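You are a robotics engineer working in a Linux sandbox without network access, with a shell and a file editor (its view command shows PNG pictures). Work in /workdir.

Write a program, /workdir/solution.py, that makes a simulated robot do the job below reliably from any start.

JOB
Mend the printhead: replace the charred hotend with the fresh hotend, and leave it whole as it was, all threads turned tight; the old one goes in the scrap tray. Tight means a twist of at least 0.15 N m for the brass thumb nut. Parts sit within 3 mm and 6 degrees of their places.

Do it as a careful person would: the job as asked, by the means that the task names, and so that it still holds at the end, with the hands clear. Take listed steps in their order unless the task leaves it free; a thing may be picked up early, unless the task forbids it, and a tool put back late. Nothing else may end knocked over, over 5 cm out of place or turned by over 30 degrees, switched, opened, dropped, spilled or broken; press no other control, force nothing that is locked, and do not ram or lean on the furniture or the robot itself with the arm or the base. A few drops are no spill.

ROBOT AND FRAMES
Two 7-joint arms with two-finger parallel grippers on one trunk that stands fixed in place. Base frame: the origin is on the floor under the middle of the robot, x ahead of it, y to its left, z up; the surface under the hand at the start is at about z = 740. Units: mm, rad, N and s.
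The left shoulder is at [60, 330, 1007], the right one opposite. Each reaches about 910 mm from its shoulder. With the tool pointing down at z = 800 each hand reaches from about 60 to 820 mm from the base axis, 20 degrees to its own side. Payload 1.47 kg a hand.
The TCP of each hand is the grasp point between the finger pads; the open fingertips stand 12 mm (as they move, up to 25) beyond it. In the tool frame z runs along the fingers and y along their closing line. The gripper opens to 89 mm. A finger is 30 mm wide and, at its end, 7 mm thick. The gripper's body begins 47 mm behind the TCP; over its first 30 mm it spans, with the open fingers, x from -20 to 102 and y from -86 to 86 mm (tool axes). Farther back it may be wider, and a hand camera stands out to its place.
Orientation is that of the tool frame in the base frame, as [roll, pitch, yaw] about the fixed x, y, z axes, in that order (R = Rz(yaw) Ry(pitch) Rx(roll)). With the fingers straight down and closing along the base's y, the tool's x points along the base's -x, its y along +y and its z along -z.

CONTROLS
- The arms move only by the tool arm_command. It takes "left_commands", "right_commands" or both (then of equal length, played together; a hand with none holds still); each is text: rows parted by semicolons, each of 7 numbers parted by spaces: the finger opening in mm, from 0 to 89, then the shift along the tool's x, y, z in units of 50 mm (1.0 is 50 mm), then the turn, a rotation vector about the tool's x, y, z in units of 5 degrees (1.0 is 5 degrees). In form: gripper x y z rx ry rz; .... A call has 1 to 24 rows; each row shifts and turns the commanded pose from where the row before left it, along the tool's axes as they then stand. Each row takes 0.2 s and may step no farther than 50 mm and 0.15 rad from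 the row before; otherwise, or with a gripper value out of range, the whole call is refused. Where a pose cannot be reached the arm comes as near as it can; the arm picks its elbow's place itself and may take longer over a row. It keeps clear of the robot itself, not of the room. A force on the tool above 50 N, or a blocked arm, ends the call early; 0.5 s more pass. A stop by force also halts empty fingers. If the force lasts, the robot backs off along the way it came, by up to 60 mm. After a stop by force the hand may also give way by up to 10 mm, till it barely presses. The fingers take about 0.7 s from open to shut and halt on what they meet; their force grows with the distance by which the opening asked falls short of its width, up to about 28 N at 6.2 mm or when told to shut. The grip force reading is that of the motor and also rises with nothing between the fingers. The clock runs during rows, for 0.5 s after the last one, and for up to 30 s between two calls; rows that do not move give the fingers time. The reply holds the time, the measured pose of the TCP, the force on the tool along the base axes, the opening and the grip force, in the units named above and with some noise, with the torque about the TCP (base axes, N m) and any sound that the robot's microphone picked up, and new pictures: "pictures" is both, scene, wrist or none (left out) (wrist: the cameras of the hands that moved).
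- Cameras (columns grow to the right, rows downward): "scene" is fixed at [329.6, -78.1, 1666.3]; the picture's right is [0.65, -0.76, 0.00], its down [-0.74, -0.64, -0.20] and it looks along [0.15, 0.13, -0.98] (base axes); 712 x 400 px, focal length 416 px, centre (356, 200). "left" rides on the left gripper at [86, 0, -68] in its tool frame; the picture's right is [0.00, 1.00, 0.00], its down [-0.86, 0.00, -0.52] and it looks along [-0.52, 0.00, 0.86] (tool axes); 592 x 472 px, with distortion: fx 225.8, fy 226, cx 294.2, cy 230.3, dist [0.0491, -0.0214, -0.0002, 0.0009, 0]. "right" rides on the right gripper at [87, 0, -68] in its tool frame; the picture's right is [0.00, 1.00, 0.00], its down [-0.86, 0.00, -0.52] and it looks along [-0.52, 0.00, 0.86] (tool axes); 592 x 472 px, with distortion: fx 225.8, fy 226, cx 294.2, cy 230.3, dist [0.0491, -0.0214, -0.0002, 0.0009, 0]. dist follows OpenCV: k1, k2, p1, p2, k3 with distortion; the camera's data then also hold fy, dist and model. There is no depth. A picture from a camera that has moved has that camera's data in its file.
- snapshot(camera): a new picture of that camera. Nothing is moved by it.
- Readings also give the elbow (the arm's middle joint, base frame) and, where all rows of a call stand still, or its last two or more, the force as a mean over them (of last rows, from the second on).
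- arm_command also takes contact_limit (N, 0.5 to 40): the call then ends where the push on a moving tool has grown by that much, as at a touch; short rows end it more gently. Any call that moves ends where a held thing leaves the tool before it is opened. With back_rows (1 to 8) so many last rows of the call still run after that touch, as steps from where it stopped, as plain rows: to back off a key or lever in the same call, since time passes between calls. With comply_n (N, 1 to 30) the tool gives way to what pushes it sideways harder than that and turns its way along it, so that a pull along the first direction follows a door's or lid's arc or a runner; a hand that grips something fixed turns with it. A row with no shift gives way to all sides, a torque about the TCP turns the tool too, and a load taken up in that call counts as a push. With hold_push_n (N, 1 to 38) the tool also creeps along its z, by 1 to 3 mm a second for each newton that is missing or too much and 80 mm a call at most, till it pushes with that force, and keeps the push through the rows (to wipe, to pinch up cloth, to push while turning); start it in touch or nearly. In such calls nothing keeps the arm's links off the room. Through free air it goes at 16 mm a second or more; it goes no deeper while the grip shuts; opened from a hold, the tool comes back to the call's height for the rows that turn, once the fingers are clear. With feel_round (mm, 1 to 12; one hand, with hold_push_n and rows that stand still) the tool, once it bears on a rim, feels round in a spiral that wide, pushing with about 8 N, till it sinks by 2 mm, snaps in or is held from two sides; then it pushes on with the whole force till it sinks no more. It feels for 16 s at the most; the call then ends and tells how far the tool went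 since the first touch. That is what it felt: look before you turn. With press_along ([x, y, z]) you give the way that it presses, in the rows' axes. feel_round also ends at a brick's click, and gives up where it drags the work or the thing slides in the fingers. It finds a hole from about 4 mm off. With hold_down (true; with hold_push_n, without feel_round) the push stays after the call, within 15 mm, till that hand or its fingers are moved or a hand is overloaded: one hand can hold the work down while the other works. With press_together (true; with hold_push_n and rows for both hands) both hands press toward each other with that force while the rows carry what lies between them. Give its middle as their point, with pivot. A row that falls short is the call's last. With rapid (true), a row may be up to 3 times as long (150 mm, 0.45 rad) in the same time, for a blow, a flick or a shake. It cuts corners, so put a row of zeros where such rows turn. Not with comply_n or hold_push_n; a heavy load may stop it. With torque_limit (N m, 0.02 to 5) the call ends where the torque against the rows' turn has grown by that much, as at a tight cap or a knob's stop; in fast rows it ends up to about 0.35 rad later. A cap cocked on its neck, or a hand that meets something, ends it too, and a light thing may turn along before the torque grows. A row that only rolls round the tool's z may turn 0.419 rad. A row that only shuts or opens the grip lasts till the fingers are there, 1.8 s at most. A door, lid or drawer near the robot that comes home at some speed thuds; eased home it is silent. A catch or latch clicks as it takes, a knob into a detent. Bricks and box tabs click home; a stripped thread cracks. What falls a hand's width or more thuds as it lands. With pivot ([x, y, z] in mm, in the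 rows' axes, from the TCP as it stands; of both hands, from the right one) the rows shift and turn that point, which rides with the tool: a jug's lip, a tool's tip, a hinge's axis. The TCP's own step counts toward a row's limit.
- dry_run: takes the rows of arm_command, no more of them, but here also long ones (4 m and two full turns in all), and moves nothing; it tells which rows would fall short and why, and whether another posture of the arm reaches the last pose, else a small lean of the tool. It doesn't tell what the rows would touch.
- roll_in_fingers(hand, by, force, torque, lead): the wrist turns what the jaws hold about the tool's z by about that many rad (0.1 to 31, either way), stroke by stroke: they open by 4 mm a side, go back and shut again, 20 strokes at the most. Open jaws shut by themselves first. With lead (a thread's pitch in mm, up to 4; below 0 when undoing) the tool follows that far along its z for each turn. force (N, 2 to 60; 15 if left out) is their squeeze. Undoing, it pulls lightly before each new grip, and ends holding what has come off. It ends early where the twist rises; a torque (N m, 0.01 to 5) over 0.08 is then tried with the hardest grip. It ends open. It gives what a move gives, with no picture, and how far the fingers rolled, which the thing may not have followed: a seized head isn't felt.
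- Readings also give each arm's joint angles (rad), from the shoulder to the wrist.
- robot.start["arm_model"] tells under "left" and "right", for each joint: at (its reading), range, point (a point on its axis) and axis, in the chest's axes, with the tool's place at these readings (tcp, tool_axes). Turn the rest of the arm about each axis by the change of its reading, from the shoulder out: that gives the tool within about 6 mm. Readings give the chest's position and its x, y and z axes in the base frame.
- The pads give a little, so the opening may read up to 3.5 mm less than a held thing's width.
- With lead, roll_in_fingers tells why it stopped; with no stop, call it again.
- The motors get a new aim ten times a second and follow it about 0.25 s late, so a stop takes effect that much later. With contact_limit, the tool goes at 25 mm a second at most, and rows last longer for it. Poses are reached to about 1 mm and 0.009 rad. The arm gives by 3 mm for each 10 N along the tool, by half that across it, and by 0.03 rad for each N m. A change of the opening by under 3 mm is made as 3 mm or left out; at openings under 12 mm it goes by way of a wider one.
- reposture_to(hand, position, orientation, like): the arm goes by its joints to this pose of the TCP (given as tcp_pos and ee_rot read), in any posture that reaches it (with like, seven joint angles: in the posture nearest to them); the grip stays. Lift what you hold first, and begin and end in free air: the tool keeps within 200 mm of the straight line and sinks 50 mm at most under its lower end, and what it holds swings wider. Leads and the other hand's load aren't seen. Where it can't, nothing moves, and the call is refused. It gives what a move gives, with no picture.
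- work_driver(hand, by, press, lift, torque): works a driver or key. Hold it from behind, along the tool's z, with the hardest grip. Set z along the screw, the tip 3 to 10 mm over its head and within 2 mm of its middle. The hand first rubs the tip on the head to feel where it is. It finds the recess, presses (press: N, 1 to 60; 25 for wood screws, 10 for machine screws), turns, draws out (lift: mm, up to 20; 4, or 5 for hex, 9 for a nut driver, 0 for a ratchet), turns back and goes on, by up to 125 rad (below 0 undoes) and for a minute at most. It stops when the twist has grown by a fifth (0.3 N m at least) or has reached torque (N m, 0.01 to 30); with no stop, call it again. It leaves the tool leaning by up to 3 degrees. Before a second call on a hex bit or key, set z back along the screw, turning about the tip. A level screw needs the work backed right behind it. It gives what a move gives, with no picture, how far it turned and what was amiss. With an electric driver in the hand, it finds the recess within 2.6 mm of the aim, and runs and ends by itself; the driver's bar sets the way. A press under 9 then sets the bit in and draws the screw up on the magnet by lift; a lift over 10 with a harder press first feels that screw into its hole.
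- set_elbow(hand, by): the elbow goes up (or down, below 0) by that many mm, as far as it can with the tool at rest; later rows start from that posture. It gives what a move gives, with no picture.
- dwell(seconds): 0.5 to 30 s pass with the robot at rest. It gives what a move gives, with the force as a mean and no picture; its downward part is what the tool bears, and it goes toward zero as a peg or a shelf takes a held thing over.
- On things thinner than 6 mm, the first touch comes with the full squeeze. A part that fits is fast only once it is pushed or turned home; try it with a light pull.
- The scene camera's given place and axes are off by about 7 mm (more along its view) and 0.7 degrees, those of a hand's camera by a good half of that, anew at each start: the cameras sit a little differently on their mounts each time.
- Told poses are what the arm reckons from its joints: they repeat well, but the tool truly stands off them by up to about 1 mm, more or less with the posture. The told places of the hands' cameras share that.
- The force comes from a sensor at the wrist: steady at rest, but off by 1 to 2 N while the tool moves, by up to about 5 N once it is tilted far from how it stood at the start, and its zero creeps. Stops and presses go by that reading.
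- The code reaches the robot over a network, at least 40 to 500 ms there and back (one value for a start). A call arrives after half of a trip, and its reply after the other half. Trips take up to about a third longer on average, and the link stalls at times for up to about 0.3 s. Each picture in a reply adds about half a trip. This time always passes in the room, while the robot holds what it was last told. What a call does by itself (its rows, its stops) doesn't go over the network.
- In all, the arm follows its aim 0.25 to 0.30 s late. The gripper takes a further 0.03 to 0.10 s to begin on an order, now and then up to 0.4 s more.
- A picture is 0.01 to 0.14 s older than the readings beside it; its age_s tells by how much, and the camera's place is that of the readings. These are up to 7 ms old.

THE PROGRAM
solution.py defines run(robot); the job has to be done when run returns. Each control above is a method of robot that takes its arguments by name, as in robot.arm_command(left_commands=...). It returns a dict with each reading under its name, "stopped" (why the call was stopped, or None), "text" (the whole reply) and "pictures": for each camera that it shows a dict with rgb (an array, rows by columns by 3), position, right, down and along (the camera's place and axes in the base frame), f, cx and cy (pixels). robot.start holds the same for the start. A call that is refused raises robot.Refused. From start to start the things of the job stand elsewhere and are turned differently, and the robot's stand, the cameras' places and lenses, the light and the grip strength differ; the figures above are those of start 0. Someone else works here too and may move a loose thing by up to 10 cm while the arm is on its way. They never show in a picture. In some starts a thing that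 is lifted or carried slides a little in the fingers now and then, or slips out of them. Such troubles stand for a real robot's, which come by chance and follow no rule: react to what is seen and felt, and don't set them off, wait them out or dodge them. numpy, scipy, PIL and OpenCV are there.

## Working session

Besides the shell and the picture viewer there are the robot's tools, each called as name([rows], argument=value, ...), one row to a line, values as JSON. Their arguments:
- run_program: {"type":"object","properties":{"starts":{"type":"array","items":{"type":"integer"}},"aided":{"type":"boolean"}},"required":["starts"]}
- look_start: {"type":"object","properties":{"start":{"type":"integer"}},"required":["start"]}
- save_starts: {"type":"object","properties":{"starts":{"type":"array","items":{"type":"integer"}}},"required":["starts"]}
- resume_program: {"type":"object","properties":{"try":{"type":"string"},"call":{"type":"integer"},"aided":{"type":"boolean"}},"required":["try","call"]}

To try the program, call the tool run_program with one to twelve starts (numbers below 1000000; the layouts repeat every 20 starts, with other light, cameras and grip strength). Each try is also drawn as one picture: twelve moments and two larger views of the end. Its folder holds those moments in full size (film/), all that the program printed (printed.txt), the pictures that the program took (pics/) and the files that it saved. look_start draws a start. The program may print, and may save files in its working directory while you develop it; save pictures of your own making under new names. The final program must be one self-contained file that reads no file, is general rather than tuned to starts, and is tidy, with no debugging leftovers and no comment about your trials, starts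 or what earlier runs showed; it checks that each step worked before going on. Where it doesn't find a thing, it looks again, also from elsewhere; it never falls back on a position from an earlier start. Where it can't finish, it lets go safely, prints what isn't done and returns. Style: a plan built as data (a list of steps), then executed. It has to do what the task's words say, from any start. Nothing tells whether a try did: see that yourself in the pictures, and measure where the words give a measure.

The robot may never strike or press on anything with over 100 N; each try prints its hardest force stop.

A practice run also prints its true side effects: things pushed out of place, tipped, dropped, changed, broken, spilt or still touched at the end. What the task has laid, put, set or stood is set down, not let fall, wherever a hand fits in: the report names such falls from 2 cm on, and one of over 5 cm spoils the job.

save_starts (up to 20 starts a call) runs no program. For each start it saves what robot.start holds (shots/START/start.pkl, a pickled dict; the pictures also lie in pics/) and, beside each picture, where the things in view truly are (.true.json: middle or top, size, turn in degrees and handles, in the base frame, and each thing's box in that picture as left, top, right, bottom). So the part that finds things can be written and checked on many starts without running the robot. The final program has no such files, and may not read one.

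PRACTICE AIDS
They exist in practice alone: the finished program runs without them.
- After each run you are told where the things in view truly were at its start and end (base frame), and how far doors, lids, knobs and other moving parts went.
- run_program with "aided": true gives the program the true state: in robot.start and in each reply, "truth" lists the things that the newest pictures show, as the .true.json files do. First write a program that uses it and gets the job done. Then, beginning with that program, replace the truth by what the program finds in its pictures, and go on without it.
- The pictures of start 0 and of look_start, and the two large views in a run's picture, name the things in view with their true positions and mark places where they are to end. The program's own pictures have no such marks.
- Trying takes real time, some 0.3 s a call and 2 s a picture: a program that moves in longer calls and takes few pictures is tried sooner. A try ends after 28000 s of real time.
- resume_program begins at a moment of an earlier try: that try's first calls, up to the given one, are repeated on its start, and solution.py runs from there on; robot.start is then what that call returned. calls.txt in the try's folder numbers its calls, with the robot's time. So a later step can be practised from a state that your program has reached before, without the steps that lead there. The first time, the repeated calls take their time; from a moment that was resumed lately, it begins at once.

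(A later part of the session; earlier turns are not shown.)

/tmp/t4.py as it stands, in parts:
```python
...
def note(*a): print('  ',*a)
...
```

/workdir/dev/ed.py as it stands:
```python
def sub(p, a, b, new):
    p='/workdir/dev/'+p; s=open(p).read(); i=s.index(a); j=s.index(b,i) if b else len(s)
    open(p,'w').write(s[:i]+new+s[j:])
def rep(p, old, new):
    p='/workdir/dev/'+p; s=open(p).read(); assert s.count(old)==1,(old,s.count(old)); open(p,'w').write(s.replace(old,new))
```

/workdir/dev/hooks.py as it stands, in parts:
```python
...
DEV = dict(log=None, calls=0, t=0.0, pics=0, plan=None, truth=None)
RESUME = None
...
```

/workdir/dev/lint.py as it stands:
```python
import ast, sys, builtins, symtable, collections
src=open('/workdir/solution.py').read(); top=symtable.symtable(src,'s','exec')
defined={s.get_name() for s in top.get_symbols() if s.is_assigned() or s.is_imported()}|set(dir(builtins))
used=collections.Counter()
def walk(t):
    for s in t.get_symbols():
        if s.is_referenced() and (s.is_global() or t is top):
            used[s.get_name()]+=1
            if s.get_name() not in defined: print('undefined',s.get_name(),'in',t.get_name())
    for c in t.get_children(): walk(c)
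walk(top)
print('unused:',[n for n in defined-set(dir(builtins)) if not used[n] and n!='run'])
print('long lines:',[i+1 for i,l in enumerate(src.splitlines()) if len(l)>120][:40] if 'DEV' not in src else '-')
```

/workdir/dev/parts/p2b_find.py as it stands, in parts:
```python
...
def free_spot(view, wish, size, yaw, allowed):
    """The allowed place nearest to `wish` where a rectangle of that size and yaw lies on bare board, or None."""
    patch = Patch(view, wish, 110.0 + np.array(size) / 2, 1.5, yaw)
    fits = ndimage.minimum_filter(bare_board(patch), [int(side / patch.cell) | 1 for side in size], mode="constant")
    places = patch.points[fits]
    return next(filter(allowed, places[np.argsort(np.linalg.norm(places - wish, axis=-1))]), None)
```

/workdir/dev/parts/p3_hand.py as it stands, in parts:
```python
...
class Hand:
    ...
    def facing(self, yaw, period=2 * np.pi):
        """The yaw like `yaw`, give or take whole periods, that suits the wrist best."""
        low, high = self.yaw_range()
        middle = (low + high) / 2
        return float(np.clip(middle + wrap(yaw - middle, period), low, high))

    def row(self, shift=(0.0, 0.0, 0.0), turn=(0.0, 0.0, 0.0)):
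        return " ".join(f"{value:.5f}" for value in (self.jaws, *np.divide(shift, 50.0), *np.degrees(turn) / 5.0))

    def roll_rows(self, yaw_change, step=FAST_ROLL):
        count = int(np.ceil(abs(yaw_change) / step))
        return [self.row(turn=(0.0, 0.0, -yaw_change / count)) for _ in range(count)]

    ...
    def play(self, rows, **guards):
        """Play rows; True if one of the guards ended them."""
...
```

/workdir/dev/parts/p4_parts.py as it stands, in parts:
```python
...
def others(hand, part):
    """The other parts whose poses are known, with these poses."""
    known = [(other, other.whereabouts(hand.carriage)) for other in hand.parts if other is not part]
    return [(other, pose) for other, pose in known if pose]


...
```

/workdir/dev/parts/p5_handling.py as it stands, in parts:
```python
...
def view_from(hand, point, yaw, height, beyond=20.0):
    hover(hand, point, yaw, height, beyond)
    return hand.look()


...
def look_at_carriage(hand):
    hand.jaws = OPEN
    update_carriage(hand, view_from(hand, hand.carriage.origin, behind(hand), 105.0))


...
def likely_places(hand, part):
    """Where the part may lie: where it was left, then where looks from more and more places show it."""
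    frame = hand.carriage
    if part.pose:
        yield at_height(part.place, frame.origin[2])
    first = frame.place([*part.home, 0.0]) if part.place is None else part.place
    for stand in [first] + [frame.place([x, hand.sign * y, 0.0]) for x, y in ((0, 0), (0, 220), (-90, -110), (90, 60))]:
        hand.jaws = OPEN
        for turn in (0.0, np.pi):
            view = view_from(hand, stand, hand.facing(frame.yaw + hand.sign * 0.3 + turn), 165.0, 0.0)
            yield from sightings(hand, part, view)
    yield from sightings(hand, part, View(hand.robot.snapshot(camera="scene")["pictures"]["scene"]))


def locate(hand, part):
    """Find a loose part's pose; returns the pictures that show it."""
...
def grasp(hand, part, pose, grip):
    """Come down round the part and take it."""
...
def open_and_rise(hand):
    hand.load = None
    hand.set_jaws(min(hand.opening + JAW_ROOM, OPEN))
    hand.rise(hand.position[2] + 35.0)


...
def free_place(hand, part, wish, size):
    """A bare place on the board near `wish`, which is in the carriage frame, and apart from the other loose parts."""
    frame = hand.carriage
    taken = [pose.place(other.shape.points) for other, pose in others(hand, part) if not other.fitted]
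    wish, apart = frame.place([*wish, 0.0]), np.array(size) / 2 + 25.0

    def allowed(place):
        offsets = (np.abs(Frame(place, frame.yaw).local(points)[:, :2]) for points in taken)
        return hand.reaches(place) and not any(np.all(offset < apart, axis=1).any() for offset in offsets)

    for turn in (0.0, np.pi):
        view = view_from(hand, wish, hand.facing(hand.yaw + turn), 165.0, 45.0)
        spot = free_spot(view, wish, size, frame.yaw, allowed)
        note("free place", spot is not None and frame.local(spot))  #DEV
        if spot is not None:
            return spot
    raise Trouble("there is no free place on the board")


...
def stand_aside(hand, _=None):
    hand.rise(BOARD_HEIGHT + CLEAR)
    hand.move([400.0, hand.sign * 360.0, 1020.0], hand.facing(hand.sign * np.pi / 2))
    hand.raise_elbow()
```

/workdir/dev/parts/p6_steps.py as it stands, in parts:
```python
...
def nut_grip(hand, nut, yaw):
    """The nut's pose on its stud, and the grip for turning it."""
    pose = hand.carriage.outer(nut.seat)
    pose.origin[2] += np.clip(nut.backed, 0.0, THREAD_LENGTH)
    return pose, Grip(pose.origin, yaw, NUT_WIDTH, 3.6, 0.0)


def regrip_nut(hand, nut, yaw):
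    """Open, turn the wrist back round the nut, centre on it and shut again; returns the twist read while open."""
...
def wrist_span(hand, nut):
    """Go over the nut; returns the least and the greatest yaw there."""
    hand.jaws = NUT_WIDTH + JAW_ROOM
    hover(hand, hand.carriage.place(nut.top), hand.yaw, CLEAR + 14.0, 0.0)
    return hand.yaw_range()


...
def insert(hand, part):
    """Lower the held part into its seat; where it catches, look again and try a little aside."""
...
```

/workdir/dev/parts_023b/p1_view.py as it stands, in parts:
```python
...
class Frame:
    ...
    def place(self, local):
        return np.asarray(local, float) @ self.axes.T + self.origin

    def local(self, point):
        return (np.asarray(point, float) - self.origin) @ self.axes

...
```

```bash
cd /workdir; grep -E '^# (STEP|TROUBLE|LOCATED|grip|free|DROPPED|sight|set down)' runs/024_start17/log.txt | cut -c1-220 | sed -n 1,80p
```

```text
# STEP 0 clear the right hand after call 0 t 0.0
# STEP 1 clear the left hand after call 2 t 2.9
# STEP 2 find the printhead with the left hand after call 4 t 8.5
# STEP 3 find the scrap tray after call 23 t 44.2
# STEP 4 clear the left hand after call 25 t 47.4
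# STEP 5 find the printhead with the right hand after call 27 t 51.8
# STEP 6 take off the right thumb nut after call 42 t 82.5
# free place [  0.  -83.7   0. ]
# set down True 0.815
# STEP 7 clear the right hand after call 88 t 172.7
# STEP 8 take off the left thumb nut after call 91 t 176.2
# free place [-0.  83.7  0. ]
# set down True 1.272
# STEP 9 take off the clamp after call 142 t 285.4
# grip [0. 0. 0.] -180.0 [69.   2.3  0.   1.   0. ] cost -2.999 clear 20.7
# free place [-98.  85.   0.]
# DROPPED clamp [-0.3   0.99 76.74]
# TROUBLE dev drop of the clamp
# sightings [[17.0, 13.0]]
# LOCATED clamp [-0.62  0.33 34.39] az 90 tilt 3 rating 1.334 ('err', [1.4, 0.1, 1.6], -90.0, 0)
# grip [0. 0. 0.] 180.0 [69.   2.3  0.   1.   0. ] cost -2.674 clear 21.087
# free place [-98.  85.   0.]
# set down True -0.232
# STEP 10 lay the charred hotend in the scrap tray after call 187 t 370.5
# grip [-28.   0.   0.] -180.0 [16.   6.6  0.   1.   0. ] cost -3.0 clear 9.4
# DROPPED charred hotend [-27.16 189.25  84.84]
# TROUBLE dev drop of the charred hotend
# sightings [[-19.0, 201.0], [25.0, 5.0], [40.0, -38.0], [76.0, 0.0], [157.0, 139.0]]
# LOCATED char [-22.28 200.43  15.06] az -0 tilt 2 rating 1.525 ('err', [0.8, -0.6, 1.3], 90.0, 164)
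# STEP 11 clear the left hand after call 221 t 421.6
# STEP 12 seat the fresh hotend after call 223 t 433.2
# sightings [[-106.0, -108.0]]
# LOCATED fresh [-100.65 -128.09   11.08] az -76 tilt 2 rating 2.004 ('err', [0.3, 0.2, 0.9], -166.0, 0)
# grip [-28.   0.   0.] 104.0 [16.   6.6  0.   1.   0. ] cost -2.867 clear 4.4
# DROPPED fresh hotend [-51.56  -0.81  60.64]
# TROUBLE dev drop of the fresh hotend
# sightings [[-39.0, -2.0]]
# LOCATED fresh [-22.95  -0.33  27.39] az -0 tilt 3 rating 2.057 ('err', [0.8, 0.5, 1.2], -90.0, 0)
# grip [-28.   0.   0.] 180.0 [16.   6.6  0.   1.   0. ] cost -2.67 clear 8.485
# free place [ -70. -151.    0.]
# set down True -0.049
# LOCATED fresh [ -70.43 -150.64   11.28] az -1 tilt 1 rating 1.909 ('err', [0.4, 0.5, 1.1], -91.0, 0)
# grip [-28.   0.   0.] 180.0 [16.   6.6  0.   1.   0. ] cost -2.475 clear 4.4
# STEP 13 clear the right hand after call 317 t 605.5
# STEP 14 put the clamp back after call 320 t 610.0
# LOCATED clamp [-97.58  84.01   7.34] az -90 tilt 1 rating 2.575 ('err', [0.9, -0.4, 1.6], -90.0, 0)
# grip [0. 0. 0.] -180.0 [69.   2.3  0.   1.   0. ] cost -2.334 clear 4.7
# DROPPED clamp [-32.79  27.84  82.54]
# TROUBLE dev drop of the clamp
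# sightings [[-88.0, 62.0]]
# LOCATED clamp [-87.    64.18   9.22] az 78 tilt 94 rating 1.339 ('err', [0.8, -0.4, 3.5], -102.0, 90)
# grip [0. 0. 0.] -11.0 [69.    2.59  1.3   0.    0.  ] cost -0.597 clear 6.63
# free place False
# free place False
# TROUBLE there is no free place on the board
# LOCATED clamp [-86.8   64.41   8.29] az 78 tilt 94 rating 1.39 ('err', [0.8, -0.2, 2.6], -102.0, 90)
# grip [0. 0. 0.] -12.0 [69.   2.8  1.3  0.   0. ] cost -1.533 clear 5.495
# free place False
# free place False
# TROUBLE there is no free place on the board
# LOCATED clamp [-87.29  64.77   8.23] az 78 tilt 95 rating 1.403 ('err', [0.6, -0.1, 2.5], -102.0, 90)
# grip [0. 0. 0.] -11.0 [69.    2.46  1.3   0.    0.  ] cost -1.221 clear 5.77
# free place False
# free place False
# TROUBLE there is no free place on the board
# LOCATED clamp [-87.01  64.83   8.9 ] az 78 tilt 93 rating 1.4 ('err', [0.8, -0.1, 3.2], -102.0, 90)
# grip [0. 0. 0.] -12.0 [69.    2.96  1.3   0.    0.  ] cost -1.54 clear 5.937
# free place False
# free place False
# TROUBLE there is no free place on the board
# LOCATED clamp [-86.9   64.68   8.74] az 78 tilt 95 rating 1.356 ('err', [0.8, -0.0, 3.0], -102.0, 90)
# grip [0. 0. 0.] -11.0 [69.    2.42  1.3   0.    0.  ] cost -1.536 clear 6.324
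# free place False
# free place False
# TROUBLE there is no free place on the board
# LOCATED clamp [-87.21  64.47   8.31] az 78 tilt 95 rating 1.361 ('err', [0.6, -0.2, 2.6], -102.0, 90)
# grip [0. 0. 0.] -11.0 [69.    2.59  1.3   0.    0.  ] cost -1.535 clear 5.72
# free place False
# free place False
# TROUBLE there is no free place on the board
```

```bash
cd /workdir; for s in 12 26 8; do echo == $s; grep -E '^# (STEP|TROUBLE|LOCATED|grip|free|DROPPED|sight|set down|top|insert|held)' runs/024_start$s/log.txt | cut -c1-200 | awk '/STEP 14/{p=1} /STEP 15/{p=0} p'; done
```

```text
== 12
# STEP 14 put the clamp back after call 281 t 601.3
# LOCATED clamp [-97.6   86.02   7.62] az -90 tilt 1 rating 2.637 ('err', [0.0, -0.2, 1.6], -90.0, 0)
# grip [0. 0. 0.] -180.0 [69.   2.3  0.   1.   0. ] cost -2.238 clear 4.7
# TROUBLE the fingers do not get round the clamp
# LOCATED clamp [-119.13   27.32    7.8 ] az 92 tilt 1 rating 2.54 ('err', [0.8, 0.1, 1.8], -88.0, 0)
# grip [  0. -12.   0.] 2.0 [69.   2.3  4.9  0.   0. ] cost 3.351 clear 4.7
# free place [-92.  113.5   0. ]
# DROPPED clamp [-79.68 114.16  23.04]
# TROUBLE dev drop of the clamp
# sightings [[-94.0, 114.0]]
# LOCATED clamp [-92.4  114.38   7.58] az 90 tilt 1 rating 2.614 ('err', [0.3, 0.3, 1.5], -90.0, 0)
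# grip [0. 0. 0.] -180.0 [69.   2.3  0.   1.   0. ] cost -2.715 clear 4.7
# held clamp [-0.01  0.04  0.  ] 0.84
# insert clamp (0.0, 0.0) True [-0.07  0.25 24.9 ]
# held clamp [-0.03  0.06  0.  ] 0.469
# insert clamp (0.7, 0.0) True [-0.08  0.85 25.8 ]
# held clamp [-0.03  0.07  0.  ] -0.097
# insert clamp (-0.7, 0.0) True [0.26 0.08 0.3 ]
# top clamp True 0.1
== 26
# STEP 14 put the clamp back after call 302 t 623.2
# LOCATED clamp [-97.27  84.49   7.03] az 91 tilt 1 rating 2.527 ('err', [0.2, -0.1, 0.8], -89.0, 0)
# grip [0. 0. 0.] -180.0 [69.   2.3  0.   1.   0. ] cost -2.394 clear 4.7
# TROUBLE the fingers do not get round the clamp
# LOCATED clamp [-90.58  11.53   6.8 ] az 93 tilt 1 rating 2.42 ('err', [0.0, 0.1, 0.6], -87.0, 0)
# grip [0. 9. 0.] 3.0 [69.   2.3  4.   0.   0. ] cost 1.808 clear 4.7
# free place [-98.  101.5   0. ]
# set down True -0.102
# LOCATED clamp [-98.23 101.67   7.55] az 90 tilt 1 rating 2.528 ('err', [0.1, 0.3, 1.3], -91.0, 0)
# grip [0. 0. 0.] 179.0 [69.   2.3  0.   1.   0. ] cost -2.709 clear 4.7
# held clamp [ 1.15 -0.13  0.  ] 12.203
# DROPPED clamp [ 0.75 -0.42 81.84]
# TROUBLE dev drop of the clamp
# sightings [[18.0, 6.0]]
# LOCATED clamp [ 0.85 -0.09 34.66] az 90 tilt 1 rating 1.404 ('err', [0.5, 0.9, 1.4], -90.0, 0)
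# grip [0. 0. 0.] 180.0 [69.   2.3  0.   1.   0. ] cost -2.662 clear 21.36
# free place [-98.  85.   0.]
# set down True 0.109
# LOCATED clamp [-97.64  84.91   7.4 ] az 91 tilt 0 rating 2.55 ('err', [-0.3, 0.5, 1.2], -90.0, 0)
# grip [0. 0. 0.] -180.0 [69.   2.3  0.   1.   0. ] cost -2.432 clear 4.7
# held clamp [ 0.56 -0.19  0.  ] -0.554
# insert clamp (0.0, 0.0) True [-0.22  0.04 -0.3 ]
# top clamp True 0.1
== 8
# STEP 14 put the clamp back after call 365 t 642.7
# LOCATED clamp [-98.31 -11.58   7.39] az -90 tilt 2 rating 2.589 ('err', [0.9, 0.2, 1.8], -90.0, 0)
# grip [0. 0. 0.] 180.0 [69.   2.3  0.   1.   0. ] cost -2.328 clear 4.7
# held clamp [ 0.76 -0.21  0.  ] -0.483
# insert clamp (0.0, 0.0) True [-0.18  0.35  1.9 ]
# top clamp True 2.1
# TROUBLE the clamp stands too high
# LOCATED clamp [ 0.59 -0.73 34.1 ] az -90 tilt 2 rating 1.338 ('err', [0.7, -0.5, 1.6], -90.0, 0)
# grip [0. 0. 0.] 179.0 [69.   2.3  0.   1.   0. ] cost -2.353 clear 20.8
# free place [-98.  85.   0.]
# DROPPED clamp [-97.86  84.98  28.14]
# TROUBLE dev drop of the clamp
# sightings [[-100.0, 85.0]]
# LOCATED clamp [-98.14  85.42   7.4 ] az -90 tilt 2 rating 2.584 ('err', [0.8, -0.2, 1.9], -90.0, 0)
# grip [0. 0. 0.] -180.0 [69.   2.3  0.   1.   0. ] cost -2.692 clear 4.7
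# held clamp [ 0.23 -0.15  0.  ] -0.366
# insert clamp (0.0, 0.0) True [-0.2   0.41  0.2 ]
# top clamp True 0.4
```

```bash
cd /workdir; grep -n -A14 'dev drop of the clamp' runs/024_start17/log.txt | cut -c1-170 | tail -16; python3 - <<'EOF'
import sys; sys.path.insert(0,'/workdir/dev')
from ed import rep
rep('parts/p5_handling.py','''    """A bare place on the board near `wish`, which is in the carriage frame, and apart from the other loose parts."""
    frame = hand.carriage
    taken = [pose.place(other.shape.points) for other, pose in others(hand, part) if not other.fitted]
    wish, apart = frame.place([*wish, 0.0]), np.array(size) / 2 + 25.0
''','''    """A bare place on the board, apart from the other loose parts, and if it can be near `wish` (carriage frame)."""
    frame, apart = hand.carriage, np.array(size) / 2 + 25.0
    taken = [pose.place(other.shape.points) for other, pose in others(hand, part) if not other.fitted]
''')
rep('parts/p5_handling.py','''    for turn in (0.0, np.pi):
        view = view_from(hand, wish, hand.facing(hand.yaw + turn), 165.0, 45.0)
        spot = free_spot(view, wish, size, frame.yaw, allowed)
        note("free place", spot is not None and frame.local(spot))  #DEV
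        if spot is not None:
            return spot
''','''    for y in (wish[1], hand.sign * 260.0, -hand.sign * 110.0):
        middle = frame.place([wish[0], y, 0.0])
        for turn in (0.0, np.pi):
            view = view_from(hand, middle, hand.facing(hand.yaw + turn), 165.0, 45.0)
            spot = free_spot(view, middle, size, frame.yaw, allowed)
            note("free place", spot is not None and frame.local(spot))  #DEV
            if spot is not None:
                return spot
''')
EOF
grep -n 'STEP 14' runs/024_start17/log.txt; tail -1 runs/024_start17/states.txt | cut -c1-1500
```

```text
--
419:# TROUBLE dev drop of the clamp
420-342 659.9 l 1 g76 [508.4, -51.2, 845.8] y179.9 j1.00 F [-0.5, -0.2, 0.0] T -0.03 o 76.3
421-343 660.9 l 1 g76 [508.3, -51.2, 845.5] y179.9 j1.00 F [-0.4, -0.2, -0.1] T -0.02 o 76.3
422-344 664.8 l 16 g76 [399.8, 360.0, 1020.6] y89.7 j-1.01 F [-0.6, 0.0, 0.2] T -0.02 o 76.3
423-# 345 reposture [0.426, -0.518, -0.421, 2.327, -0.209, 1.302, -1.463]
424-346 673.6 l 17 g89 [521.6, -79.8, 856.1] y179.8 j0.82 F [-0.2, 0.0, 0.7] T -0.03 o 88.4
425-# 347 look l [521.0, -79.7, 855.9] fresh[516,-80,776]y-90t0 clamp[453,-15,756]y-102t90 nut[541,4,756]y-23t0 nut[541,-164,756]y-52t0 char[518,121,764]y90t164 car[540,-
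426-# carriage [ 0.32 -0.25  0.  ] -0.173
427-348 677.4 l 9 g89 [507.3, -51.4, 915.6] y17.0 j-1.87 F [-0.2, 0.0, 0.1] T -0.03 o 88.4
428-# 349 look l [507.2, -51.6, 915.3] fresh[516,-80,776]y-90t0 clamp[453,-15,756]y-102t90 nut[541,4,756]y-23t0 nut[541,-164,756]y-52t0 char[518,121,764]y90t164 car[540,-
429-# sightings [[-88.0, 62.0]]
430-350 679.9 l 3 g89 [477.2, -10.1, 846.8] y17.1 j-1.86 F [-0.3, 0.1, 0.3] T -0.03 o 88.4
431-351 681.3 l 3 g89 [478.3, -21.7, 845.3] y-11.6 j-2.29 F [-0.5, 0.0, -0.1] T -0.03 o 88.4
432-# 352 look l [477.9, -21.9, 845.5] fresh[516,-80,776]y-90t0 clamp[453,-15,756]y-102t90 nut[541,4,756]y-23t0 nut[541,-164,756]y-52t0 char[518,121,764]y90t164 car[540,-
433-353 684.9 l 5 g89 [458.1, 6.5, 846.6] y78.3 j-0.90 F [-0.5, 0.1, 0.0] T -0.03 o 88.4
391:# STEP 14 put the clamp back after call 320 t 610.0
{'hands': {'right': {'mount': ('A', [6.312265674965357, -1.7042814473406707, 4.921901882681546, 0.0005951024205663407, 0.003032926693578889, 0.00073067828055]), 'carriage': ('F', ([539.8203043433443, -79.41212463929534, 749.8599999999999], [[0.9999884937322578, 0.004797124460577773, 0.0], [-0.004797124460577773, 0.9999884937322578, -0.0], [-0.0, 0.0, 1.0]])), 'tray': ('F', ([1.4921176257884623, 190.00006032304765, 0.0], [[-0.9999999991438977, 4.137879509927973e-05, 0.0], [-4.137879509927973e-05, -0.9999999991438977, 0.0], [0.0, 0.0, 1.0]])), 'yaw': -1.574592653589793, 'wrist': -1.637, 'jaws': 6.0}, 'left': {'mount': ('A', [-2.415449891959524, 1.480590322165092, 1.1519561890041032, -0.005101015067081472, 0.0012761058410284075, 0.001027075649538476]), 'carriage': ('F', ([540.6439657151957, -80.11034475940944, 750.26], [[0.9999976158405256, 0.002183646781129887, 0.0], [-0.002183646781129887, 0.9999976158405256, -0.0], [-0.0, 0.0, 1.0]])), 'tray': ('F', ([1.4921176257884623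, 190.00006032304765, 0.0], [[-0.9999999991438977, 4.137879509927973e-05, 0.0], [-4.137879509927973e-05, -0.9999999991438977, 0.0], [0.0, 0.0, 1.0]])), 'yaw': 1.572592653589793, 'wrist': -1.684, 'jaws': 89.0}}, 'parts': {'left thumb nut': {'fitted': False, 'pose': ('F', ([541.7752759662449, 2.979225971682193, 758.6601456077494], [[-0.0035948407948825207, 0.8394163208227475, -0.5434770624930384], [0.0009920739406782749, 0.543483300407674, 0.8394193933709649], [0.9999930464303021, 0.0024784096482497603, -0.002786
```

```bash
cd /workdir/dev; cat > /tmp/x2.py <<'EOF'
RESUME['calls']=345
RESUME['parts']['clamp'].update(pose=None, place=('A',[508.0,-51.0,800.0]))
RESUME['hands']['left'].update(wrist=-1.463)
EOF
python3 build.py resume 024_start17 14 15 extra=/tmp/x2.py
```

```text
resume at call 320
1731 lines
```

resume_program(try="024_start17", call=345, aided=true)

```text
start 17: the program ran to its end; ended at 897 s after 119 calls; force stops 0; side effects: none; picture: runs/025_start17/film.png
truly, at the start (base frame, mm): fresh hotend middle [438.0, -207.0, 760.0], turned -166.0 degrees; hotend clamp middle [540.0, -80.0, 783.0], turned -90.0 degrees; brass thumb nut middle [540.0, -53.0, 797.0], turned -90.0 degrees; brass thumb nut middle [540.0, -107.0, 797.0], turned -90.0 degrees; charred hotend middle [516.0, -80.0, 776.0], turned -90.0 degrees; scrap top [540.0, 110.0, 753.0], turned -90.0 degrees; scrap tray middle [540.0, 110.0, 761.0], turned -90.0 degrees; printhead carriage middle [540.0, -80.0, 776.0], turned -90.0 degrees; printhead service board middle [540.0, -80.0, 752.0], turned -90.0 degrees; printhead leaflet middle [805.0, -80.0, 873.0], turned -90.0 degrees
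truly, at the end (base frame, mm): fresh hotend middle [516.0, -80.0, 776.0], turned -89.0 degrees; hotend clamp middle [540.0, -80.0, 783.0], turned -90.0 degrees; brass thumb nut middle [541.0, 4.0, 756.0], turned -23.0 degrees; brass thumb nut middle [541.0, -164.0, 756.0], turned -52.0 degrees; charred hotend middle [518.0, 121.0, 764.0], turned 90.0 degrees; scrap top [540.0, 110.0, 753.0], turned -90.0 degrees; printhead carriage middle [540.0, -80.0, 776.0], turned -90.0 degrees; printhead service board middle [540.0, -80.0, 752.0], turned -90.0 degrees; scrap tray middle [540.0, 110.0, 761.0], turned -90.0 degrees; printhead leaflet middle [805.0, -80.0, 873.0], turned -90.0 degrees
The printhead is mended.
```

```bash
cd /workdir; grep -E '^# (STEP|TROUBLE|LOCATED|grip|free|DROPPED|sight|set down|top|insert|held)' runs/025_start17/log.txt | cut -c1-200
```

```text
# STEP 14 put the clamp back after call 345 t 0.0
# sightings [[-83.0, 60.0]]
# LOCATED clamp [-82.52  61.51   8.77] az 56 tilt 93 rating 1.353 ('err', [0.3, -0.5, 3.0], -124.0, 90)
# grip [26. -0. -0.] -124.0 [15.    4.5   4.08  0.    0.  ] cost 1.158 clear 4.253
# free place False
# free place [-102.5  130.     0. ]
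# set down True 0.84
# LOCATED clamp [-102.18  129.      8.89] az 90 tilt 94 rating 1.349 ('err', [0.9, 0.1, 3.1], -90.0, 90)
# grip [0. 0. 0.] 0.0 [69.    2.56  1.3   0.    0.  ] cost -1.371 clear 6.326
# free place False
# free place False
# free place [-97.  297.5   0. ]
# set down True -0.662
# LOCATED clamp [-100.24  297.13    7.48] az 90 tilt 0 rating 2.552 ('err', [1.3, 0.2, 1.7], 90.0, 0)
# grip [0. 0. 0.] -180.0 [69.   2.3  1.3  0.   0. ] cost -1.156 clear 4.7
# free place [-98.  85.   0.]
# set down True -0.902
# LOCATED clamp [-96.98  84.85   7.65] az 89 tilt 0 rating 2.57 ('err', [0.9, -0.1, 1.9], -91.0, 0)
# grip [0. 0. 0.] 180.0 [69.   2.3  0.   1.   0. ] cost -2.64 clear 4.7
# held clamp [0.76 0.1  0.  ] 0.331
# insert clamp (0.0, 0.0) True [-0.16 -0.14  0.  ]
# top clamp True 0.2
```

```bash
cd /workdir/dev; python3 build.py final; python3 lint.py; grep -nE 'DEV|note\(|dev_|open\(|truth|pickle' /workdir/solution.py; cp /workdir/solution.py /workdir/dev/final_026.py
```

```text
1607 lines
unused: []
long lines: []
```

run_program(starts=[102,103,106,108,109,112,115,117,120,124,127,139])

```text
start 102: the program ran to its end; ended at 782 s after 465 calls; force stops 0; side effects: none; picture: runs/026_start102/film.png
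truly, at the start (base frame, mm): fresh hotend middle [488.0, -199.0, 760.0], turned -152.0 degrees; hotend clamp middle [540.0, -30.0, 783.0], turned -90.0 degrees; brass thumb nut middle [540.0, -3.0, 797.0], turned -90.0 degrees; brass thumb nut middle [540.0, -57.0, 797.0], turned -90.0 degrees; charred hotend middle [516.0, -30.0, 776.0], turned -90.0 degrees; scrap top [540.0, 160.0, 753.0], turned -90.0 degrees; printhead carriage middle [540.0, -30.0, 776.0], turned -90.0 degrees; printhead service board middle [540.0, -30.0, 752.0], turned -90.0 degrees; scrap tray middle [540.0, 160.0, 761.0], turned -90.0 degrees
truly, at the end (base frame, mm): fresh hotend middle [515.0, -30.0, 776.0], turned -91.0 degrees; hotend clamp middle [540.0, -30.0, 783.0], turned -89.0 degrees; brass thumb nut middle [540.0, -3.0, 797.0], turned 178.0 degrees; brass thumb nut middle [540.0, -57.0, 797.0], turned 118.0 degrees; charred hotend middle [541.0, 160.0, 764.0], turned -90.0 degrees; scrap top [540.0, 160.0, 753.0], turned -90.0 degrees; scrap tray middle [540.0, 160.0, 761.0], turned -90.0 degrees; printhead carriage middle [540.0, -30.0, 776.0], turned -90.0 degrees
The printhead is mended.

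start 103: the program ran to its end; ended at 966 s after 475 calls; force stops 0; side effects: none; picture: runs/026_start103/film.png
truly, at the start (base frame, mm): fresh hotend middle [441.0, -250.0, 760.0], turned 134.0 degrees; hotend clamp middle [490.0, -80.0, 783.0], turned -90.0 degrees; brass thumb nut middle [490.0, -53.0, 797.0], turned -90.0 degrees; brass thumb nut middle [490.0, -107.0, 797.0], turned -90.0 degrees; charred hotend middle [466.0, -80.0, 776.0], turned -90.0 degrees; scrap top [490.0, 110.0, 753.0], turned -90.0 degrees; scrap tray middle [490.0, 110.0, 761.0], turned -90.0 degrees; printhead carriage middle [490.0, -80.0, 776.0], turned -90.0 degrees; printhead service board middle [490.0, -80.0, 752.0], turned -90.0 degrees
truly, at the end (base frame, mm): fresh hotend middle [466.0, -80.0, 776.0], turned -90.0 degrees; hotend clamp middle [490.0, -80.0, 783.0], turned -90.0 degrees; brass thumb nut middle [490.0, -53.0, 797.0], turned 106.0 degrees; brass thumb nut middle [490.0, -107.0, 797.0], turned 111.0 degrees; charred hotend middle [492.0, 112.0, 764.0], turned -89.0 degrees; scrap top [490.0, 110.0, 753.0], turned -90.0 degrees; scrap tray middle [490.0, 110.0, 761.0], turned -90.0 degrees; printhead carriage middle [490.0, -80.0, 776.0], turned -90.0 degrees; printhead service board middle [490.0, -80.0, 752.0], turned -90.0 degrees
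The printhead is mended.

start 106: the program ran to its end; ended at 896 s after 481 calls; force stops 0; side effects: none; picture: runs/026_start106/film.png
truly, at the start (base frame, mm): fresh hotend middle [567.0, -163.0, 760.0], turned -171.0 degrees; hotend clamp middle [640.0, 20.0, 783.0], turned -90.0 degrees; brass thumb nut middle [640.0, 47.0, 797.0], turned -90.0 degrees; brass thumb nut middle [640.0, -7.0, 797.0], turned -90.0 degrees; charred hotend middle [616.0, 20.0, 776.0], turned -90.0 degrees; scrap top [640.0, 210.0, 753.0], turned -90.0 degrees; scrap tray middle [640.0, 210.0, 761.0], turned -90.0 degrees; printhead carriage middle [640.0, 20.0, 776.0], turned -90.0 degrees; printhead service board middle [640.0, 20.0, 752.0], turned -90.0 degrees
truly, at the end (base frame, mm): fresh hotend middle [616.0, 20.0, 776.0], turned -90.0 degrees; hotend clamp middle [640.0, 19.0, 783.0], turned -90.0 degrees; brass thumb nut middle [640.0, 47.0, 797.0], turned 98.0 degrees; brass thumb nut middle [640.0, -7.0, 797.0], turned 114.0 degrees; charred hotend middle [640.0, 211.0, 764.0], turned -89.0 degrees; scrap top [640.0, 210.0, 753.0], turned -90.0 degrees; scrap tray middle [640.0, 210.0, 761.0], turned -90.0 degrees
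take off the left thumb nut: the left thumb nut slipped out of the fingers
The printhead is mended.

start 108: the program ran to its end; ended at 818 s after 466 calls; force stops 0; side effects: none; picture: runs/026_start108/film.png
truly, at the start (base frame, mm): fresh hotend middle [637.0, -228.0, 760.0], turned 180.0 degrees; hotend clamp middle [590.0, -30.0, 783.0], turned -90.0 degrees; brass thumb nut middle [590.0, -3.0, 797.0], turned -90.0 degrees; brass thumb nut middle [590.0, -57.0, 797.0], turned -90.0 degrees; charred hotend middle [566.0, -30.0, 776.0], turned -90.0 degrees; scrap top [590.0, 160.0, 753.0], turned -90.0 degrees; printhead carriage middle [590.0, -30.0, 776.0], turned -90.0 degrees; printhead service board middle [590.0, -30.0, 752.0], turned -90.0 degrees; scrap tray middle [590.0, 160.0, 761.0], turned -90.0 degrees
truly, at the end (base frame, mm): fresh hotend middle [566.0, -30.0, 776.0], turned -89.0 degrees; hotend clamp middle [590.0, -30.0, 783.0], turned -90.0 degrees; brass thumb nut middle [590.0, -3.0, 797.0], turned 88.0 degrees; brass thumb nut middle [590.0, -57.0, 797.0], turned 117.0 degrees; charred hotend middle [593.0, 159.0, 764.0], turned -90.0 degrees; scrap top [590.0, 160.0, 753.0], turned -90.0 degrees; scrap tray middle [590.0, 160.0, 761.0], turned -90.0 degrees
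The printhead is mended.

start 109: the program ran to its end; ended at 928 s after 466 calls; force stops 0; side effects: none; picture: runs/026_start109/film.png
truly, at the start (base frame, mm): fresh hotend middle [451.0, -47.0, 760.0], turned -156.0 degrees; hotend clamp middle [490.0, 70.0, 783.0], turned -90.0 degrees; brass thumb nut middle [490.0, 97.0, 797.0], turned -90.0 degrees; brass thumb nut middle [490.0, 43.0, 797.0], turned -90.0 degrees; charred hotend middle [466.0, 70.0, 776.0], turned -90.0 degrees; scrap top [490.0, 260.0, 753.0], turned -90.0 degrees; printhead carriage middle [490.0, 70.0, 776.0], turned -90.0 degrees; printhead service board middle [490.0, 70.0, 752.0], turned -90.0 degrees; scrap tray middle [490.0, 260.0, 761.0], turned -90.0 degrees; printhead leaflet middle [755.0, 70.0, 873.0], turned -90.0 degrees
truly, at the end (base frame, mm): fresh hotend middle [467.0, 70.0, 776.0], turned -90.0 degrees; hotend clamp middle [490.0, 70.0, 783.0], turned -89.0 degrees; brass thumb nut middle [491.0, 97.0, 797.0], turned 161.0 degrees; brass thumb nut middle [490.0, 43.0, 797.0], turned 92.0 degrees; charred hotend middle [494.0, 259.0, 764.0], turned -90.0 degrees; scrap top [490.0, 260.0, 753.0], turned -90.0 degrees; scrap tray middle [490.0, 260.0, 761.0], turned -90.0 degrees; printhead carriage middle [490.0, 70.0, 776.0], turned -90.0 degrees; printhead service board middle [490.0, 70.0, 752.0], turned -90.0 degrees
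The printhead is mended.

start 112: the program ran to its end; ended at 871 s after 495 calls; force stops 0; side effects: none; picture: runs/026_start112/film.png
truly, at the start (base frame, mm): fresh hotend middle [515.0, -195.0, 760.0], turned -55.0 degrees; hotend clamp middle [590.0, 20.0, 783.0], turned -90.0 degrees; brass thumb nut middle [590.0, 47.0, 797.0], turned -90.0 degrees; brass thumb nut middle [590.0, -7.0, 797.0], turned -90.0 degrees; charred hotend middle [566.0, 20.0, 776.0], turned -90.0 degrees; scrap top [590.0, 210.0, 753.0], turned -90.0 degrees; scrap tray middle [590.0, 210.0, 761.0], turned -90.0 degrees; printhead carriage middle [590.0, 20.0, 776.0], turned -90.0 degrees; printhead service board middle [590.0, 20.0, 752.0], turned -90.0 degrees
truly, at the end (base frame, mm): fresh hotend middle [566.0, 20.0, 776.0], turned -90.0 degrees; hotend clamp middle [590.0, 20.0, 783.0], turned -90.0 degrees; brass thumb nut middle [590.0, 47.0, 797.0], turned 96.0 degrees; brass thumb nut middle [590.0, -7.0, 797.0], turned 116.0 degrees; charred hotend middle [590.0, 210.0, 764.0], turned -89.0 degrees; scrap top [590.0, 210.0, 753.0], turned -90.0 degrees; scrap tray middle [590.0, 210.0, 761.0], turned -90.0 degrees
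take off the left thumb nut: the left thumb nut slipped out of the fingers
The printhead is mended.

start 115: the program ran to its end; ended at 834 s after 459 calls; force stops 0; side effects: none; picture: runs/026_start115/film.png
truly, at the start (base frame, mm): fresh hotend middle [558.0, -160.0, 760.0], turned 22.0 degrees; hotend clamp middle [590.0, 70.0, 783.0], turned -90.0 degrees; brass thumb nut middle [590.0, 97.0, 797.0], turned -90.0 degrees; brass thumb nut middle [590.0, 43.0, 797.0], turned -90.0 degrees; charred hotend middle [566.0, 70.0, 776.0], turned -90.0 degrees; scrap top [590.0, 260.0, 753.0], turned -90.0 degrees; scrap tray middle [590.0, 260.0, 761.0], turned -90.0 degrees; printhead carriage middle [590.0, 70.0, 776.0], turned -90.0 degrees; printhead service board middle [590.0, 70.0, 752.0], turned -90.0 degrees
truly, at the end (base frame, mm): fresh hotend middle [567.0, 70.0, 776.0], turned -90.0 degrees; hotend clamp middle [590.0, 70.0, 783.0], turned -90.0 degrees; brass thumb nut middle [590.0, 97.0, 797.0], turned 162.0 degrees; brass thumb nut middle [590.0, 43.0, 797.0], turned 113.0 degrees; charred hotend middle [592.0, 260.0, 764.0], turned -91.0 degrees; scrap top [590.0, 260.0, 753.0], turned -90.0 degrees; scrap tray middle [590.0, 260.0, 761.0], turned -90.0 degrees; printhead carriage middle [590.0, 70.0, 776.0], turned -90.0 degrees; printhead service board middle [590.0, 70.0, 752.0], turned -90.0 degrees
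The printhead is mended.

start 117: the program ran to its end; ended at 969 s after 461 calls; force stops 0; side effects: none; picture: runs/026_start117/film.png
truly, at the start (base frame, mm): fresh hotend middle [438.0, -207.0, 760.0], turned -166.0 degrees; hotend clamp middle [540.0, -80.0, 783.0], turned -90.0 degrees; brass thumb nut middle [540.0, -53.0, 797.0], turned -90.0 degrees; brass thumb nut middle [540.0, -107.0, 797.0], turned -90.0 degrees; charred hotend middle [516.0, -80.0, 776.0], turned -90.0 degrees; scrap top [540.0, 110.0, 753.0], turned -90.0 degrees; printhead carriage middle [540.0, -80.0, 776.0], turned -90.0 degrees; printhead service board middle [540.0, -80.0, 752.0], turned -90.0 degrees; scrap tray middle [540.0, 110.0, 761.0], turned -90.0 degrees; printhead leaflet middle [805.0, -80.0, 873.0], turned -90.0 degrees
truly, at the end (base frame, mm): fresh hotend middle [517.0, -80.0, 776.0], turned -90.0 degrees; hotend clamp middle [541.0, -80.0, 783.0], turned -90.0 degrees; brass thumb nut middle [540.0, -53.0, 797.0], turned -180.0 degrees; brass thumb nut middle [540.0, -107.0, 797.0], turned 118.0 degrees; charred hotend middle [542.0, 109.0, 764.0], turned -91.0 degrees; scrap top [540.0, 110.0, 753.0], turned -90.0 degrees; scrap tray middle [540.0, 110.0, 761.0], turned -90.0 degrees; printhead carriage middle [540.0, -80.0, 776.0], turned -90.0 degrees; printhead service board middle [540.0, -80.0, 752.0], turned -90.0 degrees
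The printhead is mended.

start 120: the program ran to its end; ended at 783 s after 467 calls; force stops 0; side effects: none; picture: runs/026_start120/film.png
truly, at the start (base frame, mm): fresh hotend middle [492.0, -155.0, 760.0], turned -132.0 degrees; hotend clamp middle [540.0, 20.0, 783.0], turned -90.0 degrees; brass thumb nut middle [540.0, 47.0, 797.0], turned -90.0 degrees; brass thumb nut middle [540.0, -7.0, 797.0], turned -90.0 degrees; charred hotend middle [516.0, 20.0, 776.0], turned -90.0 degrees; scrap top [540.0, 210.0, 753.0], turned -90.0 degrees; scrap tray middle [540.0, 210.0, 761.0], turned -90.0 degrees; printhead carriage middle [540.0, 20.0, 776.0], turned -90.0 degrees; printhead service board middle [540.0, 20.0, 752.0], turned -90.0 degrees
truly, at the end (base frame, mm): fresh hotend middle [517.0, 20.0, 776.0], turned -91.0 degrees; hotend clamp middle [540.0, 20.0, 783.0], turned -91.0 degrees; brass thumb nut middle [540.0, 47.0, 797.0], turned 163.0 degrees; brass thumb nut middle [540.0, -7.0, 797.0], turned -154.0 degrees; charred hotend middle [543.0, 209.0, 764.0], turned -89.0 degrees; scrap top [540.0, 210.0, 753.0], turned -90.0 degrees; scrap tray middle [540.0, 210.0, 761.0], turned -90.0 degrees
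The printhead is mended.

start 124: the program ran to its end; ended at 1014 s after 525 calls; force stops 0; side effects: none; picture: runs/026_start124/film.png
truly, at the start (base frame, mm): fresh hotend middle [551.0, -218.0, 760.0], turned 135.0 degrees; hotend clamp middle [540.0, 20.0, 783.0], turned -90.0 degrees; brass thumb nut middle [540.0, 47.0, 797.0], turned -90.0 degrees; brass thumb nut middle [540.0, -7.0, 797.0], turned -90.0 degrees; charred hotend middle [516.0, 20.0, 776.0], turned -90.0 degrees; scrap top [540.0, 210.0, 753.0], turned -90.0 degrees; scrap tray middle [540.0, 210.0, 761.0], turned -90.0 degrees; printhead carriage middle [540.0, 20.0, 776.0], turned -90.0 degrees; printhead service board middle [540.0, 20.0, 752.0], turned -90.0 degrees
truly, at the end (base frame, mm): fresh hotend middle [516.0, 20.0, 776.0], turned -90.0 degrees; hotend clamp middle [539.0, 20.0, 783.0], turned -90.0 degrees; brass thumb nut middle [540.0, 47.0, 797.0], turned 164.0 degrees; brass thumb nut middle [540.0, -7.0, 797.0], turned 113.0 degrees; charred hotend middle [542.0, 209.0, 764.0], turned -91.0 degrees; scrap top [540.0, 210.0, 753.0], turned -90.0 degrees; scrap tray middle [540.0, 210.0, 761.0], turned -90.0 degrees
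seat the fresh hotend: the fingers did not get the fresh hotend
The printhead is mended.

start 127: the program ran to its end; ended at 938 s after 478 calls; force stops 0; side effects: none; picture: runs/026_start127/film.png
truly, at the start (base frame, mm): fresh hotend middle [660.0, -223.0, 760.0], turned 126.0 degrees; hotend clamp middle [640.0, -30.0, 783.0], turned -90.0 degrees; brass thumb nut middle [640.0, -3.0, 797.0], turned -90.0 degrees; brass thumb nut middle [640.0, -57.0, 797.0], turned -90.0 degrees; charred hotend middle [616.0, -30.0, 776.0], turned -90.0 degrees; scrap top [640.0, 160.0, 753.0], turned -90.0 degrees; scrap tray middle [640.0, 160.0, 761.0], turned -90.0 degrees; printhead carriage middle [640.0, -30.0, 776.0], turned -90.0 degrees; printhead service board middle [640.0, -30.0, 752.0], turned -90.0 degrees
truly, at the end (base frame, mm): fresh hotend middle [617.0, -30.0, 776.0], turned -90.0 degrees; hotend clamp middle [641.0, -30.0, 783.0], turned -90.0 degrees; brass thumb nut middle [640.0, -3.0, 797.0], turned 162.0 degrees; brass thumb nut middle [640.0, -57.0, 797.0], turned 117.0 degrees; charred hotend middle [642.0, 159.0, 764.0], turned -90.0 degrees; scrap top [640.0, 160.0, 753.0], turned -90.0 degrees; scrap tray middle [640.0, 160.0, 761.0], turned -90.0 degrees
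The printhead is mended.

start 139: the program ran to its end; ended at 877 s after 492 calls; force stops 0; side effects: none; picture: runs/026_start139/film.png
truly, at the start (base frame, mm): fresh hotend middle [550.0, -236.0, 760.0], turned 95.0 degrees; hotend clamp middle [590.0, -30.0, 783.0], turned -90.0 degrees; brass thumb nut middle [590.0, -3.0, 797.0], turned -90.0 degrees; brass thumb nut middle [590.0, -57.0, 797.0], turned -90.0 degrees; charred hotend middle [566.0, -30.0, 776.0], turned -90.0 degrees; scrap top [590.0, 160.0, 753.0], turned -90.0 degrees; scrap tray middle [590.0, 160.0, 761.0], turned -90.0 degrees; printhead carriage middle [590.0, -30.0, 776.0], turned -90.0 degrees; printhead service board middle [590.0, -30.0, 752.0], turned -90.0 degrees
truly, at the end (base frame, mm): fresh hotend middle [566.0, -30.0, 776.0], turned -90.0 degrees; hotend clamp middle [590.0, -30.0, 783.0], turned -90.0 degrees; brass thumb nut middle [590.0, -3.0, 797.0], turned 87.0 degrees; brass thumb nut middle [590.0, -57.0, 797.0], turned 120.0 degrees; charred hotend middle [593.0, 160.0, 764.0], turned -90.0 degrees; scrap top [590.0, 160.0, 753.0], turned -90.0 degrees; scrap tray middle [590.0, 160.0, 761.0], turned -90.0 degrees
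The printhead is mended.
```

View /workdir/runs/026_start106/film.png

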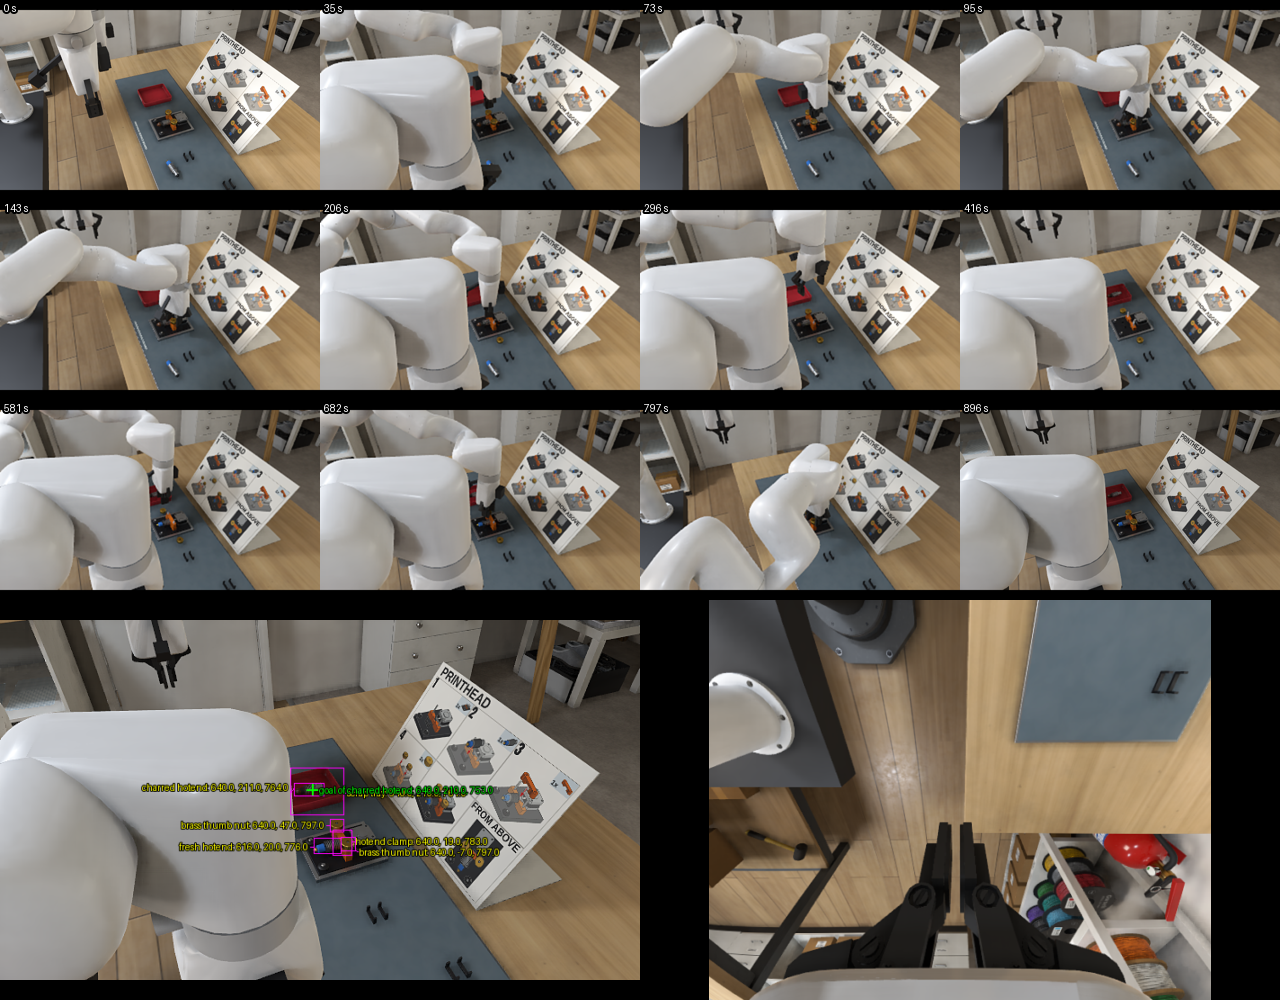

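```bash
cd /workdir/runs; ls 026_start106 026_start106/film; tail -22 026_start106/calls.txt | cut -c1-260
```

```text
026_start106:
calls.txt
film
film.png
pics
printed.txt
solution.py

026_start106/film:
00_0s.png
01_35s.png
02_73s.png
03_95s.png
04_143s.png
05_206s.png
06_296s.png
07_416s.png
08_581s.png
09_682s.png
10_797s.png
11_896s.png
460 868.0 s arm_command
461 869.2 s arm_command
462 870.3 s arm_command
463 871.4 s arm_command
464 872.6 s arm_command
465 873.7 s arm_command
466 874.8 s arm_command
467 876.0 s arm_command
468 877.1 s arm_command
469 878.2 s arm_command
470 879.4 s arm_command
471 880.5 s arm_command
472 881.6 s arm_command
473 882.8 s arm_command
474 883.9 s arm_command
475 885.0 s arm_command
476 886.4 s arm_command
477 887.7 s arm_command
478 889.6 s arm_command
479 890.7 s arm_command
480 894.6 s arm_command
481 896.2 s reposture_to
```

```bash
cd /workdir/dev; cat > /tmp/x3.py <<'EOF'
_run = run
def run(robot):
    _run(robot)
    plan = DEV['plan']
    for step in (plan[15], plan[17]):
        hand, nut = step.hand, step.part
        look_at_carriage(hand)
        low, high = wrist_span(hand, nut)
        mid = (low + high) / 2
        grasp(hand, nut, *nut_grip(hand, nut, mid))
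        idle = regrip_nut(hand, nut, mid)
        tw = []
        for _ in range(22):
            hand.play(hand.roll_rows(0.012 if len(tw) < 14 else 0.03) + [hand.row()])
            tw.append(round(idle - hand.twist, 2))
        note('BREAKAWAY', nut.name, max(tw), tw)
        open_and_rise(hand); stand_aside(hand)
EOF
python3 build.py extra=/tmp/x3.py
```

```text
1743 lines
```

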